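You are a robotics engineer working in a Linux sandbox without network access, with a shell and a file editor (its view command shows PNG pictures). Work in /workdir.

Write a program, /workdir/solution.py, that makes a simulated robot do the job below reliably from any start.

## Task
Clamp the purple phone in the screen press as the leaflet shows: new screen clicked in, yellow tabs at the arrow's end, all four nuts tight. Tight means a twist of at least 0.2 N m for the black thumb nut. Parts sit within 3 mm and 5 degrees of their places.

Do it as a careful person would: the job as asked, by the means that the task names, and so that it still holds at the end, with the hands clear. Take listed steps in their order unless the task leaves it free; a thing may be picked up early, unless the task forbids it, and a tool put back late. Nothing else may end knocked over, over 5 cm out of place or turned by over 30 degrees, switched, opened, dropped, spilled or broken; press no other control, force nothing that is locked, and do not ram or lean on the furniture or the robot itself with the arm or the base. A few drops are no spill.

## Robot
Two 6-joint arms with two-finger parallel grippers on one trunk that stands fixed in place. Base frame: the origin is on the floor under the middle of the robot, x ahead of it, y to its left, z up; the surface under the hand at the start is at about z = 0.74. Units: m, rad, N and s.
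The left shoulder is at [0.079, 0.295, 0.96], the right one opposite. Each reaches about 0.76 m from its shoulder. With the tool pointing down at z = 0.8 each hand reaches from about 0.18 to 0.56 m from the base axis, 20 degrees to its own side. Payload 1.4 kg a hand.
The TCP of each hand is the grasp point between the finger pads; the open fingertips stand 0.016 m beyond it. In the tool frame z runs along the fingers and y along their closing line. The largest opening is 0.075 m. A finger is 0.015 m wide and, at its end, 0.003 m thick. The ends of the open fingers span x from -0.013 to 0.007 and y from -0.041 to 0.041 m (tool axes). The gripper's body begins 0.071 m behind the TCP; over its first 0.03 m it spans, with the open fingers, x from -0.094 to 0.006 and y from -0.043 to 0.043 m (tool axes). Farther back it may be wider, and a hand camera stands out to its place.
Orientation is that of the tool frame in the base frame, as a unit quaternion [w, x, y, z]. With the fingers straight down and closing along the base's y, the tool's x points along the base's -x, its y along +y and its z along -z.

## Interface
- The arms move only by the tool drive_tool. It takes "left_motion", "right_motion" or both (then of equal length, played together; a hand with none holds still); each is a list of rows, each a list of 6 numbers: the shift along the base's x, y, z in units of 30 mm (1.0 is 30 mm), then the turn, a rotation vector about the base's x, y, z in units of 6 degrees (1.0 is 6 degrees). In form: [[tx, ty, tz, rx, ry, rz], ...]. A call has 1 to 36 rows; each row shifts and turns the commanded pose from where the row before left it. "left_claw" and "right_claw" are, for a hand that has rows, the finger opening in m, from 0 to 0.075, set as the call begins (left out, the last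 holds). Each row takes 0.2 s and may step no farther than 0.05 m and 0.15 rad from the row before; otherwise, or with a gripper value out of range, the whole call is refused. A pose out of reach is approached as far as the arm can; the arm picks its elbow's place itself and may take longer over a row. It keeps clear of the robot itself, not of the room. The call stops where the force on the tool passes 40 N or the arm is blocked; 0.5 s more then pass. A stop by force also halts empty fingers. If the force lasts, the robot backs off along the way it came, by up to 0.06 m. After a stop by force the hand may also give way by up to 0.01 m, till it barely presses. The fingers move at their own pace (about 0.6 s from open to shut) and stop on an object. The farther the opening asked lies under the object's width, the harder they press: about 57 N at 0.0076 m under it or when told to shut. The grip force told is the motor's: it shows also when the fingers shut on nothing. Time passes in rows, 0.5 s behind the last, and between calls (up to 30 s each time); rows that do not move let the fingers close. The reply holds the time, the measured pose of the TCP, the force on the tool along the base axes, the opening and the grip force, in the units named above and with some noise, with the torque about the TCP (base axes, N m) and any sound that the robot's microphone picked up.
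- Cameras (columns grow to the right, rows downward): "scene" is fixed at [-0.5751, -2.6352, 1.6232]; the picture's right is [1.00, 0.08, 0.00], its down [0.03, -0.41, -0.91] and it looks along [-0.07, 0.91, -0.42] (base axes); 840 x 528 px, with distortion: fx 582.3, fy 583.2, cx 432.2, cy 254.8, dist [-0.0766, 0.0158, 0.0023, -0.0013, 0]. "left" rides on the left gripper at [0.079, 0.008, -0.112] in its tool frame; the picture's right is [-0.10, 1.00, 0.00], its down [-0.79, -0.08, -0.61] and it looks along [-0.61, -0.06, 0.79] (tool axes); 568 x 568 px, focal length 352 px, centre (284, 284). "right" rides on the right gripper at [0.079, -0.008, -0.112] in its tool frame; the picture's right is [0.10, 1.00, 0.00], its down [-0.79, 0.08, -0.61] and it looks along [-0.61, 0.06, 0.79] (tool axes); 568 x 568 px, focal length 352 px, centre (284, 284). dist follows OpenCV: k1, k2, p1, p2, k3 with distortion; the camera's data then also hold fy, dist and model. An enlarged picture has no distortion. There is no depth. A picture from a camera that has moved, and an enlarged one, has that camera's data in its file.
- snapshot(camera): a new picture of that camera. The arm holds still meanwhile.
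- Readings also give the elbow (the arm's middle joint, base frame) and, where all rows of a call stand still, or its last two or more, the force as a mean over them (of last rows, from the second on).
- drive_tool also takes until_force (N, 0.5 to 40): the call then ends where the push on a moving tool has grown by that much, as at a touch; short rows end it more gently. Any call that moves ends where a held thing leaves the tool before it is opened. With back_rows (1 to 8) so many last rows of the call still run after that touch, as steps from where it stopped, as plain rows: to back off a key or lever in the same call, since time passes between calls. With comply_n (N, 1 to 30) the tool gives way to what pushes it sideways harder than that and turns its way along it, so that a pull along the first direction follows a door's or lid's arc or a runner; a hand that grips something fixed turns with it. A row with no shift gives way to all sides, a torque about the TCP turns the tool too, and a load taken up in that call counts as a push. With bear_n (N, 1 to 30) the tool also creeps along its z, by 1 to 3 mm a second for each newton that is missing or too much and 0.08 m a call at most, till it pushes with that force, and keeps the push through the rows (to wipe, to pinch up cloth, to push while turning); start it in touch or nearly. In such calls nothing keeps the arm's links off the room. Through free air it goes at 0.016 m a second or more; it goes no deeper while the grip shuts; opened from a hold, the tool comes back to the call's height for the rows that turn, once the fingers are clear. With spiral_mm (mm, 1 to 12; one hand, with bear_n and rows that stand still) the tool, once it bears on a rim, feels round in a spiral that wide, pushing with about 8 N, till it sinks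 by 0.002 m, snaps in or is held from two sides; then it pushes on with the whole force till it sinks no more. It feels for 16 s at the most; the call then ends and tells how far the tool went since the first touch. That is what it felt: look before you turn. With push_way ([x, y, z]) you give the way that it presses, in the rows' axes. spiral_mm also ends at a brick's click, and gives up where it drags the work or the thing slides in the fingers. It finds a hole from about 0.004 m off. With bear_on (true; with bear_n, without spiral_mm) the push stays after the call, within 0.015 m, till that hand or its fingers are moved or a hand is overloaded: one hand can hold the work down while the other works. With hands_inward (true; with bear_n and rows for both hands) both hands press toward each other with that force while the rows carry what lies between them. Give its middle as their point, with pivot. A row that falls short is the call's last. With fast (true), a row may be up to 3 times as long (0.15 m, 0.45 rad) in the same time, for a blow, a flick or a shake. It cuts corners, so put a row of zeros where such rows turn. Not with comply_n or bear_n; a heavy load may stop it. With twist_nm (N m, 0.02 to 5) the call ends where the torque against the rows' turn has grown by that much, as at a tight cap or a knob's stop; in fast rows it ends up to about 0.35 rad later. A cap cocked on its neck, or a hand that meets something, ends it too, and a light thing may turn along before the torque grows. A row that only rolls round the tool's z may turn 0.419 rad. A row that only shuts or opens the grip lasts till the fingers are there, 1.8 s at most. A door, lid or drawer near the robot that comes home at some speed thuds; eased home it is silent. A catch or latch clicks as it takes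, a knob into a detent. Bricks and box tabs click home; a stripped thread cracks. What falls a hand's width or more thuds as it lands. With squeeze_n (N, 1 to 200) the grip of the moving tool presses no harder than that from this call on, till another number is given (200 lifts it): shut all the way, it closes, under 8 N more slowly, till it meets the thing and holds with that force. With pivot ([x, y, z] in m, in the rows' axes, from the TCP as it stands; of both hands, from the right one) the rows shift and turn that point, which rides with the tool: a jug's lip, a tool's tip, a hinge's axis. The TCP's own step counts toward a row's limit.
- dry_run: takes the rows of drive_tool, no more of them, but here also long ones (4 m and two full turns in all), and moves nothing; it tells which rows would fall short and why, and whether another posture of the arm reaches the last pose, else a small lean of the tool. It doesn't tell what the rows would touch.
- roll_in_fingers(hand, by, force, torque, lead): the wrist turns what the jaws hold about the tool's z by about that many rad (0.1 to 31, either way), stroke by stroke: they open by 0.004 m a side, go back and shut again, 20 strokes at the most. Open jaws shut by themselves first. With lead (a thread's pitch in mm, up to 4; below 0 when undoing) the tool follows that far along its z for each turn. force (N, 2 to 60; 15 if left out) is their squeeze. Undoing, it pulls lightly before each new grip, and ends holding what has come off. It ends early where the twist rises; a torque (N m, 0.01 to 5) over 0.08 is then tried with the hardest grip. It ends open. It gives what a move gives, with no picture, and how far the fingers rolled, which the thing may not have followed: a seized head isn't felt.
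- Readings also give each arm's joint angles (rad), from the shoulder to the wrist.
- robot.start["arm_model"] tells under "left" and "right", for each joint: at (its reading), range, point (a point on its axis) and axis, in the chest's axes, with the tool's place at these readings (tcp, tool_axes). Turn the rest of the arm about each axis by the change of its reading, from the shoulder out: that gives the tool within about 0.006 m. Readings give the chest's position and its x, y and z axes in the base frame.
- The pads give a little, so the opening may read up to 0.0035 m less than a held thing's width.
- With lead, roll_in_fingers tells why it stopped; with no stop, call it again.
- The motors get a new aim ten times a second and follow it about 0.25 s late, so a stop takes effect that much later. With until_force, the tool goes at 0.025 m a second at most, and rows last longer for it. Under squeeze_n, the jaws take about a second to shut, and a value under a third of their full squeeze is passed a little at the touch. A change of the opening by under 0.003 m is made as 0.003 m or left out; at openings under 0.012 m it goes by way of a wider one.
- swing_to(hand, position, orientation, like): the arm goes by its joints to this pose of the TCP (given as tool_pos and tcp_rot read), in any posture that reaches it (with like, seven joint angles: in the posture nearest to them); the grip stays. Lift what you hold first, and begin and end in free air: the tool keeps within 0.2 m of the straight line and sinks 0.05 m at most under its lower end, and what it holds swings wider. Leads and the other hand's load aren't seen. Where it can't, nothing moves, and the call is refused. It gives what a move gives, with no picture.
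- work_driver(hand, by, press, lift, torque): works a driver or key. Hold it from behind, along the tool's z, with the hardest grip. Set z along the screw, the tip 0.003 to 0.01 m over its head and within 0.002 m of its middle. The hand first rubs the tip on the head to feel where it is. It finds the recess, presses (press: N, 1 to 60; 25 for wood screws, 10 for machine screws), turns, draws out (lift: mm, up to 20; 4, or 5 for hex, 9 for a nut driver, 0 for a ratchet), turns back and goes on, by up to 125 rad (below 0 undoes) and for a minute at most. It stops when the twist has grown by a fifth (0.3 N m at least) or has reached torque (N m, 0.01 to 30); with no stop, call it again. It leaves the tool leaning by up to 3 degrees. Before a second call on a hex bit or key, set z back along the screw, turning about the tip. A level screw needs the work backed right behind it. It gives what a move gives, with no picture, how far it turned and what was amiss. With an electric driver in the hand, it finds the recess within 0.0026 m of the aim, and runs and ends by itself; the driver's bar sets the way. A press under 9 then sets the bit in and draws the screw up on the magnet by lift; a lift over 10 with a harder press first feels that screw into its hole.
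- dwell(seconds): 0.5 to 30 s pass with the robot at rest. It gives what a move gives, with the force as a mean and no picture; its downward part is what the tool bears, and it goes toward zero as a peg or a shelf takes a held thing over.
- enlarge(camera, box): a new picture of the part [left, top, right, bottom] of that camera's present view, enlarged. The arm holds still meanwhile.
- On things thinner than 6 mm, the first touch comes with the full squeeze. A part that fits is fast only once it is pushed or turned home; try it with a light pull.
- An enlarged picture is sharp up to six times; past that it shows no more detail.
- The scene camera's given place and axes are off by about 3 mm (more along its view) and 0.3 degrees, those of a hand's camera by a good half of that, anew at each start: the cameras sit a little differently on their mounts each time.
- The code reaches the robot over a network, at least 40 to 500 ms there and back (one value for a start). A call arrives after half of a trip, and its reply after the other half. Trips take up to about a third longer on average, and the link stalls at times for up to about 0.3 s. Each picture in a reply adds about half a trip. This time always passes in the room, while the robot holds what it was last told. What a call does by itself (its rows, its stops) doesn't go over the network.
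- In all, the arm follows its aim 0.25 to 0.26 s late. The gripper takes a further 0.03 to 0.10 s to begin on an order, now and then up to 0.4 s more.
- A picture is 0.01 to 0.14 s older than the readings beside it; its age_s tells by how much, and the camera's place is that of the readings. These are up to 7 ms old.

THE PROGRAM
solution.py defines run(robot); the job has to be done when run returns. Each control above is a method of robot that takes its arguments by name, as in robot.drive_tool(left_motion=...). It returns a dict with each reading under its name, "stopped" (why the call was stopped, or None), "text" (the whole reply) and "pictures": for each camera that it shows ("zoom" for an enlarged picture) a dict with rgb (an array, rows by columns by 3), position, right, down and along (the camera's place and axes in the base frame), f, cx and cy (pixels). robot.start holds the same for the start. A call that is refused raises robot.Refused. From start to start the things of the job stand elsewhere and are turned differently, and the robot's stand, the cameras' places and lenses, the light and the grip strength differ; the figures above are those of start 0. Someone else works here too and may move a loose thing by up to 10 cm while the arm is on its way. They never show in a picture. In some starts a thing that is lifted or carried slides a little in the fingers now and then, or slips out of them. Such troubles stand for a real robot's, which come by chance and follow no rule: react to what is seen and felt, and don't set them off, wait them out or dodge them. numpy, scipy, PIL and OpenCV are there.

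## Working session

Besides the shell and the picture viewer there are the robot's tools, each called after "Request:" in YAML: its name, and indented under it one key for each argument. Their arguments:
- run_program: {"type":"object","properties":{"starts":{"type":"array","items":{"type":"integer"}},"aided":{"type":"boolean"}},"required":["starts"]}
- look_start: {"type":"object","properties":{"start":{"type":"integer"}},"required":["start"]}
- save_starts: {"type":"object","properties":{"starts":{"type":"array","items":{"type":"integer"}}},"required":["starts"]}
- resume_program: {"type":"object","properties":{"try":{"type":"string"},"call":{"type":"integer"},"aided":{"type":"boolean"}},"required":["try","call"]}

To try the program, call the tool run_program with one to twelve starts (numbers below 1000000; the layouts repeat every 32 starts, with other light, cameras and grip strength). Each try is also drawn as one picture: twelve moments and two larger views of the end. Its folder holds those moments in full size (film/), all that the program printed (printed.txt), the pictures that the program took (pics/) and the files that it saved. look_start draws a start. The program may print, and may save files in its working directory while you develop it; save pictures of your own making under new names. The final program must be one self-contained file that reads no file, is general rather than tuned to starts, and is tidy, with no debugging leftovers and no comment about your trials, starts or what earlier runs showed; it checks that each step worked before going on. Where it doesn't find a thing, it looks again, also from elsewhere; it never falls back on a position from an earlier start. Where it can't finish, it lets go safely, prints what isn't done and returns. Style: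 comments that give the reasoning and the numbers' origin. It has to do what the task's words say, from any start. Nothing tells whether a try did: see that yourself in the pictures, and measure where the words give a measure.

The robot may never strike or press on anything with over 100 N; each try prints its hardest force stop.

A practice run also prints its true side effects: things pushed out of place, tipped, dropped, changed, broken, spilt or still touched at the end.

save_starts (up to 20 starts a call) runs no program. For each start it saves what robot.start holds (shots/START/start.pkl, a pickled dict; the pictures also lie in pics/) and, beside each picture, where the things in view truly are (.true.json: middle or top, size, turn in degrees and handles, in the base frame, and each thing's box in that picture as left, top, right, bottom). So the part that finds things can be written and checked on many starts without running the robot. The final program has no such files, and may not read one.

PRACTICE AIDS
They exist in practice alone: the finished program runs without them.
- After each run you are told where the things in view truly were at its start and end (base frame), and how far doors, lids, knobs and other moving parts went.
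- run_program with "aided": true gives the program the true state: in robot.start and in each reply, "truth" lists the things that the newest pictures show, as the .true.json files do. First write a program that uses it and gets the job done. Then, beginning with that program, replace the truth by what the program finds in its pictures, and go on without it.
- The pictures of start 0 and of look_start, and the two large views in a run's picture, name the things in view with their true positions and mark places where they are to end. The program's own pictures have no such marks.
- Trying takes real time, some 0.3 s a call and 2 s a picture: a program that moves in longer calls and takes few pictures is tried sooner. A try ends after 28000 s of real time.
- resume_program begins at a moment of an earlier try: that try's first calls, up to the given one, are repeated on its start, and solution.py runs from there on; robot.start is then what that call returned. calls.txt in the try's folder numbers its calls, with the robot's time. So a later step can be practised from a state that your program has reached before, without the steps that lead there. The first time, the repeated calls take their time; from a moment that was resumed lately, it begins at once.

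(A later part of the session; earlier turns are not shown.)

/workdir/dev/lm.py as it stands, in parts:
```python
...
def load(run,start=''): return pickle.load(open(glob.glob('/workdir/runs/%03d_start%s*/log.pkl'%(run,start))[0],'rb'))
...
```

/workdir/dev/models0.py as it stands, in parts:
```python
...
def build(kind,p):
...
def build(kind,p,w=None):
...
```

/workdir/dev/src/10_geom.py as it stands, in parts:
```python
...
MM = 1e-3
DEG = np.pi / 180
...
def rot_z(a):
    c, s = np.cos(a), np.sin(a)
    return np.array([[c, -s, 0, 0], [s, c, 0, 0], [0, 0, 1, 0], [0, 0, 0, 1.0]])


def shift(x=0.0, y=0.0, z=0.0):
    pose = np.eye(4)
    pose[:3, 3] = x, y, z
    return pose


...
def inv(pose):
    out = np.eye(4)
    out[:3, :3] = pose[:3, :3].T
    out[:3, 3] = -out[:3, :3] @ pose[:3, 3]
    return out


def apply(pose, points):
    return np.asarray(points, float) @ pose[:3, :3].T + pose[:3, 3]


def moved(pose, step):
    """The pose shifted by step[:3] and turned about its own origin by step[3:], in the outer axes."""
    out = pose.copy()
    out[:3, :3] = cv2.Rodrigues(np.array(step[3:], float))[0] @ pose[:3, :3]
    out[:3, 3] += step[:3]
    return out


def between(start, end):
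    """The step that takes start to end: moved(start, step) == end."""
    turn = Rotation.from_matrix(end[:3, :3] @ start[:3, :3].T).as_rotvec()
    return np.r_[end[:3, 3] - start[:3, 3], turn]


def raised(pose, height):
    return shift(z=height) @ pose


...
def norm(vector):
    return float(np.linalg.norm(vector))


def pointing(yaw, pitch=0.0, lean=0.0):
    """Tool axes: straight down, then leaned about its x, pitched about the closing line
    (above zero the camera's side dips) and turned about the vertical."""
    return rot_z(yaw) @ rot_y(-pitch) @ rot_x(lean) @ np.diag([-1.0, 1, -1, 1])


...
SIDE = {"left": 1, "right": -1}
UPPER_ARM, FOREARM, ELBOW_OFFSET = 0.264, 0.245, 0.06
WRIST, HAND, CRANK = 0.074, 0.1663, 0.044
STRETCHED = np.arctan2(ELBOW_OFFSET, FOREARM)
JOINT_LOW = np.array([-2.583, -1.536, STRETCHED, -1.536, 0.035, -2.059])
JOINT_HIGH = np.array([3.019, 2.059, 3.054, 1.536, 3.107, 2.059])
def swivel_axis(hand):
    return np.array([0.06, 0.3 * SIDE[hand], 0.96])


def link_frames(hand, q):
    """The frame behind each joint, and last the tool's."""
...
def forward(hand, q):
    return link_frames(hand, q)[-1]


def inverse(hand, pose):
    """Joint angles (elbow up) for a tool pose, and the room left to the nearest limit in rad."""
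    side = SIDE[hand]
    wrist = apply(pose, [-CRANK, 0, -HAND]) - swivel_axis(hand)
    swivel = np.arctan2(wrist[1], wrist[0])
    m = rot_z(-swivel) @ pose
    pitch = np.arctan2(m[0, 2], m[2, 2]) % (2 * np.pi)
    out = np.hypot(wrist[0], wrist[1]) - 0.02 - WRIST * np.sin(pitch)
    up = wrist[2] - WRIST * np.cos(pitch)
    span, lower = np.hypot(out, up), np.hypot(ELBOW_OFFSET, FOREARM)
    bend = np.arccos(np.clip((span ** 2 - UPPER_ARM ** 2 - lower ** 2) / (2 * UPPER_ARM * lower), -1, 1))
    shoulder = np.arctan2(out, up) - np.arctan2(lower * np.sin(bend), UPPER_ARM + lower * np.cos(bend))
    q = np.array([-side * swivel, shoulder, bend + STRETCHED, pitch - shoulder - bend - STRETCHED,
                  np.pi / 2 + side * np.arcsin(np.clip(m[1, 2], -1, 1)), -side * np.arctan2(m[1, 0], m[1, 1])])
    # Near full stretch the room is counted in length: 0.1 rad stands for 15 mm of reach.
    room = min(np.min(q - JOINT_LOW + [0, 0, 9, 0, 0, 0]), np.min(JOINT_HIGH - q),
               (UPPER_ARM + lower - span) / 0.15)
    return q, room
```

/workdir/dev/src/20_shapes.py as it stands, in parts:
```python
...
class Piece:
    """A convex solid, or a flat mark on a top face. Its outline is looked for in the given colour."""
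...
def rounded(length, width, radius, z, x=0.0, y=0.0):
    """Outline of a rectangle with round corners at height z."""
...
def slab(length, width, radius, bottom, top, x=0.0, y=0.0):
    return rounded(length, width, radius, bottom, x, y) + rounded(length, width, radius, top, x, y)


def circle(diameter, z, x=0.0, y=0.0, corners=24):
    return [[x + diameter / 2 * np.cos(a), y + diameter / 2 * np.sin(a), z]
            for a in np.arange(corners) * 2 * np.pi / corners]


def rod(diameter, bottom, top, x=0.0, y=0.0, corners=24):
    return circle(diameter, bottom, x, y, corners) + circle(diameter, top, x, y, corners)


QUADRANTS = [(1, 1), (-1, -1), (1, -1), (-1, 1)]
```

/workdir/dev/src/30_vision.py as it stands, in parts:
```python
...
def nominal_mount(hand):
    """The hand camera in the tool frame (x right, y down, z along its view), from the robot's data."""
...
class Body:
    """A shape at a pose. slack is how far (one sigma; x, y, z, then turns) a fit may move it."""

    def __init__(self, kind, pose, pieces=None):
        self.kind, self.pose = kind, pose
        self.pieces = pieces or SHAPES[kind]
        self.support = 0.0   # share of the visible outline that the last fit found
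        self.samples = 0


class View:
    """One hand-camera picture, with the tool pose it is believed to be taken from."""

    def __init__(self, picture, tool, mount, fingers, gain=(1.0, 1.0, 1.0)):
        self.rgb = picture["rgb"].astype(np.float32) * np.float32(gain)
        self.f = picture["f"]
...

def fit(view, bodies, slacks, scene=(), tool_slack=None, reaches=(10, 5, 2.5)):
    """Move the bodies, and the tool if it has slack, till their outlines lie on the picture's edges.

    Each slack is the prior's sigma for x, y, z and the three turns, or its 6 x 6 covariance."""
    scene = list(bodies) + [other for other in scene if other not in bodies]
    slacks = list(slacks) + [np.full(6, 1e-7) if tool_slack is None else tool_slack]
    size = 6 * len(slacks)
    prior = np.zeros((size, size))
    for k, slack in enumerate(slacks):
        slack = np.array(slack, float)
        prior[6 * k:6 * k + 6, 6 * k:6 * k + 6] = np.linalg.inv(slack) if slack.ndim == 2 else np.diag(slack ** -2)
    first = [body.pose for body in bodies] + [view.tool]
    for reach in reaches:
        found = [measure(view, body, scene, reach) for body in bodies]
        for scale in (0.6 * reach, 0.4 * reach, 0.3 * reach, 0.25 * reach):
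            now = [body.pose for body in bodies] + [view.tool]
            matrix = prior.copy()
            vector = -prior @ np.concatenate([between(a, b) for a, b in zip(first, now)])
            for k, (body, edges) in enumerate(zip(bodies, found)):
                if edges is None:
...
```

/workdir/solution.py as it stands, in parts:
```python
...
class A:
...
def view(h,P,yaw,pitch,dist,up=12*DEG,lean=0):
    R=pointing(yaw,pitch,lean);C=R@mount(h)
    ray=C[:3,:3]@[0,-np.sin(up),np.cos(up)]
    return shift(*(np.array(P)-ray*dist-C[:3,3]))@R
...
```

```bash
cd /workdir; python3 - <<'E'
s=open('dev/src/10_geom.py').read()
a=s.index("def inverse(hand, pose):")
s=s[:a]+'''def inverse(hand, pose):
    """Joint angles (elbow up) for a tool pose; out of reach the elbow comes out bent backwards."""
    side = SIDE[hand]
    wrist = apply(pose, [-CRANK, 0, -HAND]) - swivel_axis(hand)
    swivel = np.arctan2(wrist[1], wrist[0])
    m = rot_z(-swivel) @ pose
    pitch = np.arctan2(m[0, 2], m[2, 2]) % (2 * np.pi)
    out = np.hypot(wrist[0], wrist[1]) - 0.02 - WRIST * np.sin(pitch)
    up = wrist[2] - WRIST * np.cos(pitch)
    lower = np.hypot(ELBOW_OFFSET, FOREARM)
    cosine = (out ** 2 + up ** 2 - UPPER_ARM ** 2 - lower ** 2) / (2 * UPPER_ARM * lower)
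    bend = np.arccos(max(cosine, -1)) if cosine <= 1 else -np.sqrt(2 * (cosine - 1))
    shoulder = np.arctan2(out, up) - np.arctan2(lower * np.sin(bend), UPPER_ARM + lower * np.cos(bend))
    return np.array([-side * swivel, shoulder, bend + STRETCHED, pitch - shoulder - bend - STRETCHED,
                     np.pi / 2 + side * np.arcsin(np.clip(m[1, 2], -1, 1)), -side * np.arctan2(m[1, 0], m[1, 1])])


def room(q):
    """Room to the nearest joint limit in rad. The arm stops 0.13 rad short of full stretch,
    and the room there is counted in length: 0.1 stands for 15 mm of reach."""
    bend = q[2] - STRETCHED
    return min(np.min(q - JOINT_LOW), np.min(JOINT_HIGH - q), 0.43 * (bend * abs(bend) - 0.13 ** 2))


def gravity_torques(hand, q):
    """Rough load (N m) on shoulder, elbow and wrist pitch; the links bend in step with it."""
    frames = link_frames(hand, q)
    masses = [(1, [0, 0, 0.13], 1.5), (2, [-0.05, 0, 0.12], 1.0), (3, [0, 0, 0.05], 0.45), (5, [0, 0, 0.07], 1.1)]
    outward = frames[0][:3, 0]
    return np.array([sum(9.8 * mass * outward @ (apply(frames[link], centre) - frames[joint][:3, 3])
                         for link, centre, mass in masses if link >= joint) for joint in (1, 2, 3)])
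'''
s=s.replace("JOINT_LOW = np.array([-2.583, -1.536, STRETCHED,","JOINT_LOW = np.array([-2.583, -1.536, -np.inf,")
open('dev/src/10_geom.py','w').write(s)

s=open('dev/src/30_vision.py').read()
a=s.index("def fit(view");b=s.index("    first = [body.pose")
s=s[:a]+'''def spread(*sigmas):
    return np.diag(np.concatenate(sigmas) ** 2)


def fit(view, bodies, covariance, scene=(), reaches=(10, 5, 2.5)):
    """Move the bodies and the tool till the outlines lie on the picture's edges.

    covariance is the prior for their steps (the tool's last); the posterior is returned."""
    scene = list(bodies) + [other for other in scene if other not in bodies]
    prior, size = np.linalg.inv(covariance), len(covariance)
'''+s[b:]
s=s.replace('''"""A shape at a pose. slack is how far (one sigma; x, y, z, then turns) a fit may move it."""''','''"""A shape at a pose."""''')
open('dev/src/30_vision.py','w').write(s)
E
cat >> dev/src/20_shapes.py <<'E'

# All sizes are in mm, measured by fitting these shapes to enlarged hand-camera pictures. Each origin
# is the middle of the underside. The arrow and the yellow tabs lie towards -x, a stop's wings towards +x.
TABLE = 0.74
PLATE_TOP, BED_TOP, STUD_TOP = 16.0, 21.0, 70.0
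PIN_X, STUD_X, STUD_Y, STOP_HOLE_X = 76.0, 36.0, 46.0, -7.6
NUT_HEAD, NUT_TOP = 6.7, 17.0


def bevelled(length, width, radius, height, bevel):
    return (slab(length, width, radius, bevel, height - bevel)
            + slab(length - 2 * bevel, width - 2 * bevel, radius - bevel, 0, height))


SHAPES = {
    "base": [Piece(slab(109.8, 47.7, 4, PLATE_TOP, BED_TOP + 0.2), "red"),
             Piece([[-80.4, -49, PLATE_TOP], [-64, -55.1, PLATE_TOP], [-64, -42.9, PLATE_TOP]], "yellow", mark=True),
             Piece(slab(200, 120, 7.6, 0, 15.1)),
             Piece(rounded(199.2, 118.9, 7.6, 15.3), "grey", mark=True),
             Piece(rounded(200, 120, 7.6, 0), "dark", mark=True)]
    + [Piece(rod(6, PLATE_TOP, STUD_TOP, i * STUD_X, j * STUD_Y, 8)) for i, j in QUADRANTS]
    + [Piece(rod(5, PLATE_TOP, 27.3, i * PIN_X, j * 20, 8)) for i, j in QUADRANTS],
    "stop": [Piece([[x, y, z] for y in (-34, 34) for x, z in [(-15.5, 0), (-15.5, 26), (3.3, 26), (5.9, 23.3), (5.9, 0)]],
                   "blue")]
    + [Piece([[x, s * y, z] for x in (5.9, 15.5) for y, z in [(29.6, 0), (29.6, 23), (32.5, 26), (34, 26), (34, 0)]],
             "blue") for s in (1, -1)]
    + [Piece(circle(7.3, 26, STOP_HOLE_X, y), "dark", mark=True) for y in (-20, 20)],
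    "phone": [Piece(bevelled(124, 58, 8.2, 6.2, 1), "purple"),
              Piece(rounded(12.1, 25, 0, 6.2, -49.4), "yellow", mark=True),
              Piece(rounded(114, 50, 0, 6.2), "unpurple", mark=True)]
    + [Piece(slab(108, 0.8, 0, 5, 8, 0, y), "purple") for y in (-28.6, 28.6)]
    + [Piece(slab(0.8, 42, 0, 5, 8, x, 0), "purple") for x in (-61.6, 61.6)],
    "screen": [Piece(bevelled(120, 54.1, 6.2, 3, 0.8), "dark"),
               Piece(rounded(11.9, 25, 0, 3, -49.4), "yellow", mark=True)],
    "pad": [Piece(bevelled(122, 55.9, 5.9, 8, 0.5), "yellow")],
    "plate": [Piece(bevelled(123, 57, 6, 10, 0.5), "light")],
    "bar": [Piece(slab(114, 19.9, 0, 0, 10), "red")]
    + [Piece(circle(8, 10, x), "dark", mark=True) for x in (-STUD_Y, STUD_Y)],
    "nut": [Piece(rod(26, NUT_HEAD, NUT_TOP, corners=36), "dark"), Piece(rod(15, 0, NUT_HEAD), "dark"),
            Piece(circle(6.6, NUT_TOP), "dark", mark=True)],
}

FINGERTIP = 16.0
# Cuts through a finger in the tool frame: z, x on the camera's side, x on the far side, thickness.
FINGER_CUTS = [(16, 5.0, -5.0, 1.6), (14, 6.0, -6.8, 2.8), (-12.6, 7.1, -26.1, 6.6), (-36, 8.2, -46, 15.1),
               (-54, 8.8, -68, 22)]


def hand_shape(opening):
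    """Both fingers, their slides and the gripper's body, for an opening in m."""
    half, pieces = opening / 2 / MM, []
    for s in (1, -1):
        cuts = [[[x, s * (half + y), z] for x in (near, far) for y in (0, thick)] for z, near, far, thick in FINGER_CUTS]
        pieces += [Piece(cuts[0] + cuts[1] + cuts[2], "dark"), Piece(cuts[2] + cuts[3], "dark"),
                   Piece(cuts[3] + cuts[4], "dark"), Piece(slab(103, 24, 0, -72, -51, -40.5, s * (half + 11)))]
    return pieces + [Piece(slab(104, 100, 0, -170, -60, -44))]
E
cat > dev/src/40_arm.py <<'E'


# ---------------------------------------------------------------- the arms

class Trouble(Exception):
    """A step did not work."""


# What parts the true tool pose from the read one, as one sigma each: joint offsets, bending per N m
# at three joints, the stand's place; then what changes with every move: joint play and a remainder.
ERROR_SIGMA = np.r_[np.array([1, 1.5, 1.5, 3, 3, 3]) * DEG, np.full(3, 0.1 * DEG), np.full(3, 2 * MM),
                    np.full(6, 0.12 * DEG), np.full(3, 0.3 * MM)]
PASSING = slice(12, 21)
OPEN = 0.075
# Joint friction holds the arm up to 0.25 degrees (wrist: 0.4) off its aim; a fading shake frees it.
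SHAKE = np.array([0.3, 0.3, -0.3, 0.85, 0.85, 1.0]) * DEG


class Arm:
    """One arm. Poses given to its moves are true ones; the error model turns them into aims."""

    def __init__(self, robot, hand, world):
        self.robot, self.hand, self.world = robot, hand, world
        self.reply = robot.start
        self.aim = self.reading
        self.errors = np.zeros(len(ERROR_SIGMA))
        self.mount = nominal_mount(hand)
        self.gain = np.ones(3)
        self.held = None      # the body in the fingers
        self.in_hand = None   # its pose in the tool frame
        world.enter(self, ERROR_SIGMA)

    @property
    def reading(self):
        w, x, y, z = self.reply[self.hand + "_tcp_rot"]
        pose = shift(*self.reply[self.hand + "_tool_pos"])
        pose[:3, :3] = Rotation.from_quat([x, y, z, w]).as_matrix()
        return pose

    @property
    def width(self):
        return self.reply[self.hand + "_grip_width"]

    @property
    def tool(self):
        return self.truly(self.reading)

    def bending(self, q, errors):
        bend = errors[:6] + errors[12:18]
        bend[1:4] += errors[6:9] * gravity_torques(self.hand, q)
        return bend

    def truly(self, reading, errors=None):
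        errors = self.errors if errors is None else errors
        q = inverse(self.hand, reading)
        return (shift(*(errors[9:12] + errors[18:])) @ forward(self.hand, q + self.bending(q, errors))
                @ inv(forward(self.hand, q)) @ reading)

    def joints_for(self, pose):
        q = inverse(self.hand, shift(*-(self.errors[9:12] + self.errors[18:])) @ pose)
        return q - self.bending(q, self.errors)

    def room_at(self, pose):
        return room(self.joints_for(pose))

    def sensitivity(self):
        """How the true tool pose changes with each error."""
        reading = self.reading
        tool = self.truly(reading)
        return np.array([between(tool, self.truly(reading, self.errors + 1e-5 * unit)) / 1e-5
                         for unit in np.eye(len(self.errors))]).T

    def drive(self, aims, opening=None, **options):
        """Send the aim through these read poses; false if the robot stopped or fell short."""
        rows, last = [], self.aim
        for aim in aims:
            step = between(last, aim)
            count = int(max(norm(step[:3]) / 0.045, norm(step[3:]) / 0.14)) + 1
            rows += [[float(v) for v in np.r_[step[:3] / 0.03, step[3:] / (6 * DEG)] / count]] * count
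            last = aim
        if opening is not None:
            options[self.hand + "_claw"] = float(np.clip(opening, 0, OPEN))
        start, complete = self.aim, True
        for first in range(0, len(rows), 36):
            self.reply = self.robot.drive_tool(**{self.hand + "_motion": rows[first:first + 36]}, **options)
            if self.reply["stopped"] or "short by" in self.reply["text"]:
                complete = False
                break
        # After a stop the robot has put its aim to where the tool is.
        self.aim = last if complete else self.reading
        self.world.forget(self, 0.0 if max(norm(between(start, aim)) for aim in aims) > 0.05 else 0.7)
        if self.held:
            self.held.pose = self.tool @ self.in_hand
        return complete

    def line(self, pose, pace=0.02):
        """Aims along the straight line to a true pose, one for each pace (m) or 0.1 rad."""
        start = self.truly(self.aim)
        step = between(start, pose)
        count = int(max(norm(step[:3]) / pace, norm(step[3:]) / 0.1)) + 1
        return [forward(self.hand, self.joints_for(moved(start, step * k / count))) for k in range(1, count + 1)]

    def shaken(self, aims, strength=1.0):
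        """The aims with a fading shake on them, which ends at the last one."""
        aims = aims + aims[-1:] * max(4, 8 - len(aims))
        fade = np.minimum(1, np.arange(len(aims), 0, -1) / 8) * (-1) ** np.arange(len(aims))
        return [forward(self.hand, inverse(self.hand, aim) + SHAKE * strength * k)
                for aim, k in zip(aims, fade)] + aims[-1:]

    def glide(self, pose, pace=0.02, opening=None):
        return self.drive(self.line(pose, pace), opening)

    def settle(self, pose, within=0.7 * MM, tries=3):
        """Bring the tool to a pose in free air, taking out friction and the sag under a load."""
        for _ in range(tries):
            self.drive(self.shaken(self.line(pose, 0.01)))
            error = between(self.aim, self.reading)
            if norm(error[:3]) + 0.03 * norm(error[3:]) < within:
                break
            self.aim = moved(self.aim, 0.8 * error)

    def swing(self, pose, floor, opening=None):
        """Go by the joints, which keeps them in range; on the way the TCP stays above the floor."""
        start, end = inverse(self.hand, self.aim), self.joints_for(pose)
        count = int(np.max(np.abs(end - start) / [0.08, 0.08, 0.1, 0.12, 0.12, 0.12])) + 2
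        aims = []
        for k in range(1, count + 1):
            aim = forward(self.hand, start + (end - start) * k / count)
            aims.append(raised(aim, max(0.0, floor - self.truly(aim)[2, 3])))
        return self.drive(aims, opening)

    def grip(self, opening, force=None, rows=2):
        self.drive([self.aim] * rows, opening, **({} if force is None else {"squeeze_n": force}))

    def look(self, at=None, radius=None):
        """A picture; enlarged to the ball round a point, if one is given."""
        fingers = hand_shape(self.width)
        if at is None:
            picture = self.robot.snapshot(camera=self.hand)["pictures"][self.hand]
        else:
            wide = self.robot.start["pictures"][self.hand]
            size = wide["rgb"].shape[0]
            local = apply(inv(self.tool @ self.mount), at)
            half = int(np.clip(wide["f"] * radius / local[2], size / 10, size / 2))
            u, v = np.clip([wide["cx"], wide["cy"]] + wide["f"] * local[:2] / local[2], half, size - half).astype(int)
            box = [int(u - half), int(v - half), int(u + half), int(v + half)]
            picture = self.robot.enlarge(camera=self.hand, box=box)["pictures"]["zoom"]
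        return View(picture, self.tool, self.mount, fingers, self.gain)
E
cat > dev/src/50_world.py <<'E'


# ---------------------------------------------------------------- the map

FIXED = np.full(6, 1e-6)


class World:
    """The bodies and both arms' errors, estimated together (a Kalman filter): the same level things,
    seen from many postures, tell how far each arm truly is from its readings."""

    def __init__(self):
        self.bodies = []
        self.slots = {}
        self.covariance = np.zeros((0, 0))

    def enter(self, thing, sigma):
        """Take a thing in, or forget what was known of it beyond sigma."""
        if thing not in self.slots:
            self.slots[thing] = np.arange(len(sigma)) + len(self.covariance)
            self.covariance = np.pad(self.covariance, (0, len(sigma)))
        slot = self.slots[thing]
        self.covariance[slot, :] = self.covariance[:, slot] = 0
        self.covariance[slot, slot] = np.square(sigma)
        if isinstance(thing, Body) and thing not in self.bodies:
            self.bodies.append(thing)

    def blur(self, thing, sigma):
        slot = self.slots[thing]
        self.covariance[slot, slot] += np.square(sigma)

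    def forget(self, arm, kept):
        """A move has shaken the joints' play anew."""
        slot = self.slots[arm][PASSING]
        arm.errors[PASSING] *= kept
        self.covariance[slot, :] *= kept
        self.covariance[:, slot] *= kept
        self.covariance[slot, slot] += (1 - kept ** 2) * ERROR_SIGMA[PASSING] ** 2

    def of_kind(self, kind):
        return [body for body in self.bodies if body.kind == kind]

    def selection(self, arm, bodies):
        """The matrix that takes the filter's state to steps of the bodies and of the tool."""
        matrix = np.zeros((6 * len(bodies) + 6, len(self.covariance)))
        for k, body in enumerate(bodies):
            matrix[6 * k + np.arange(6), self.slots[body]] = 1
        matrix[-6:, self.slots[arm]] = arm.sensitivity()
        return matrix

    def tool_covariance(self, arm):
        matrix = self.selection(arm, [])
        return matrix @ self.covariance @ matrix.T

    def observe(self, arm, view, bodies, reaches=(10, 5, 2.5)):
        """Fit the bodies to a picture just taken and learn from those that are really there."""
        while bodies:
            view.tool = arm.tool
            before = [body.pose for body in bodies] + [view.tool]
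            matrix = self.selection(arm, bodies)
            prior = matrix @ self.covariance @ matrix.T + 1e-11 * np.eye(len(matrix))
            posterior = fit(view, bodies, prior, self.bodies, reaches)
            step = np.concatenate([between(a, b) for a, b in zip(before, [body.pose for body in bodies] + [view.tool])])
            for body, pose in zip(bodies, before):
                body.pose = pose
            worst = min(bodies, key=lambda body: body.merit)
            if worst.merit < 0:
                bodies = [body for body in bodies if body is not worst]
                continue
            gain = np.linalg.solve(prior, matrix @ self.covariance).T
            self.covariance = self.covariance - gain @ (prior - posterior) @ gain.T
            self.covariance = (self.covariance + self.covariance.T) / 2
            change = gain @ step
            for thing, slot in self.slots.items():
                if isinstance(thing, Arm):
                    thing.errors += change[slot]
                else:
                    thing.pose = moved(thing.pose, change[slot])
            break
        view.tool = arm.tool
        if arm.held:
            arm.held.pose = view.tool @ arm.in_hand
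        return bodies
E
python3 - <<'E'
s=open('/workdir/dev/src/30_vision.py').read()
s=s.replace('''        self.samples = 0

''','''        self.samples = 0

    @property
    def merit(self):
        """Above zero where the last fit found the body: half of its outline, and enough of that."""
        return self.support - 0.5 if self.samples >= 12 else -1.0

''',1)
open('/workdir/dev/src/30_vision.py','w').write(s)
E
cat > dev/build.sh <<'E'
#!/bin/bash
# build.sh [extra files]: concatenate the sources (and test drivers) into solution.py
cd /workdir; cat dev/src/*.py "$@" > solution.py; python3 -m py_compile solution.py
E
chmod +x dev/build.sh
cat > dev/d_survey.py <<'E'
import pickle
def run(robot):
    w=World();A={h:Arm(robot,h,w) for h in SIDE};log=[]
    park={h:shift(0.27,0.43*s,0.98)@pointing(0.4*s,0.1) for h,s in SIDE.items()}
    def snap(a,tag,at=None,r=None):
        v=a.look(at,r);log.append(dict(tag=tag,hand=a.hand,reply={k:x for k,x in a.reply.items() if k not in('pictures','arm_model')},rgb=v.rgb.astype(np.uint8),f=v.f,c=v.centre+.5))
    A['right'].swing(park['right'],0.94)
    for h,spots in (('left',[(0.27,0.44,0,0),(0.42,0.42,0,10),(0.42,0.17,0,10),(0.27,0.15,0,0)]),('right',[(0.27,-0.24,0,0),(0.42,-0.24,0,10),(0.40,-0.02,15,12),(0.27,-0.02,15,0)])):
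        a=A[h]
        for x,y,yaw,p in spots:
            T=shift(x,y,0.98)@pointing(yaw*DEG,p*DEG)
            if not a.swing(T,0.94): print(h,x,y,a.room_at(T),a.reply['text'][-400:])
            snap(a,'survey')
        snap(a,'fingers',apply(a.tool,[0,0,0.005]),0.055)
        a.grip(0.03,rows=4);snap(a,'fingers',apply(a.tool,[0,0,0.005]),0.035);a.grip(OPEN)
        a.swing(park[h],0.94)
    pickle.dump(log,open('log.pkl','wb'))
E
dev/build.sh dev/d_survey.py
```

```text
(no output)
```

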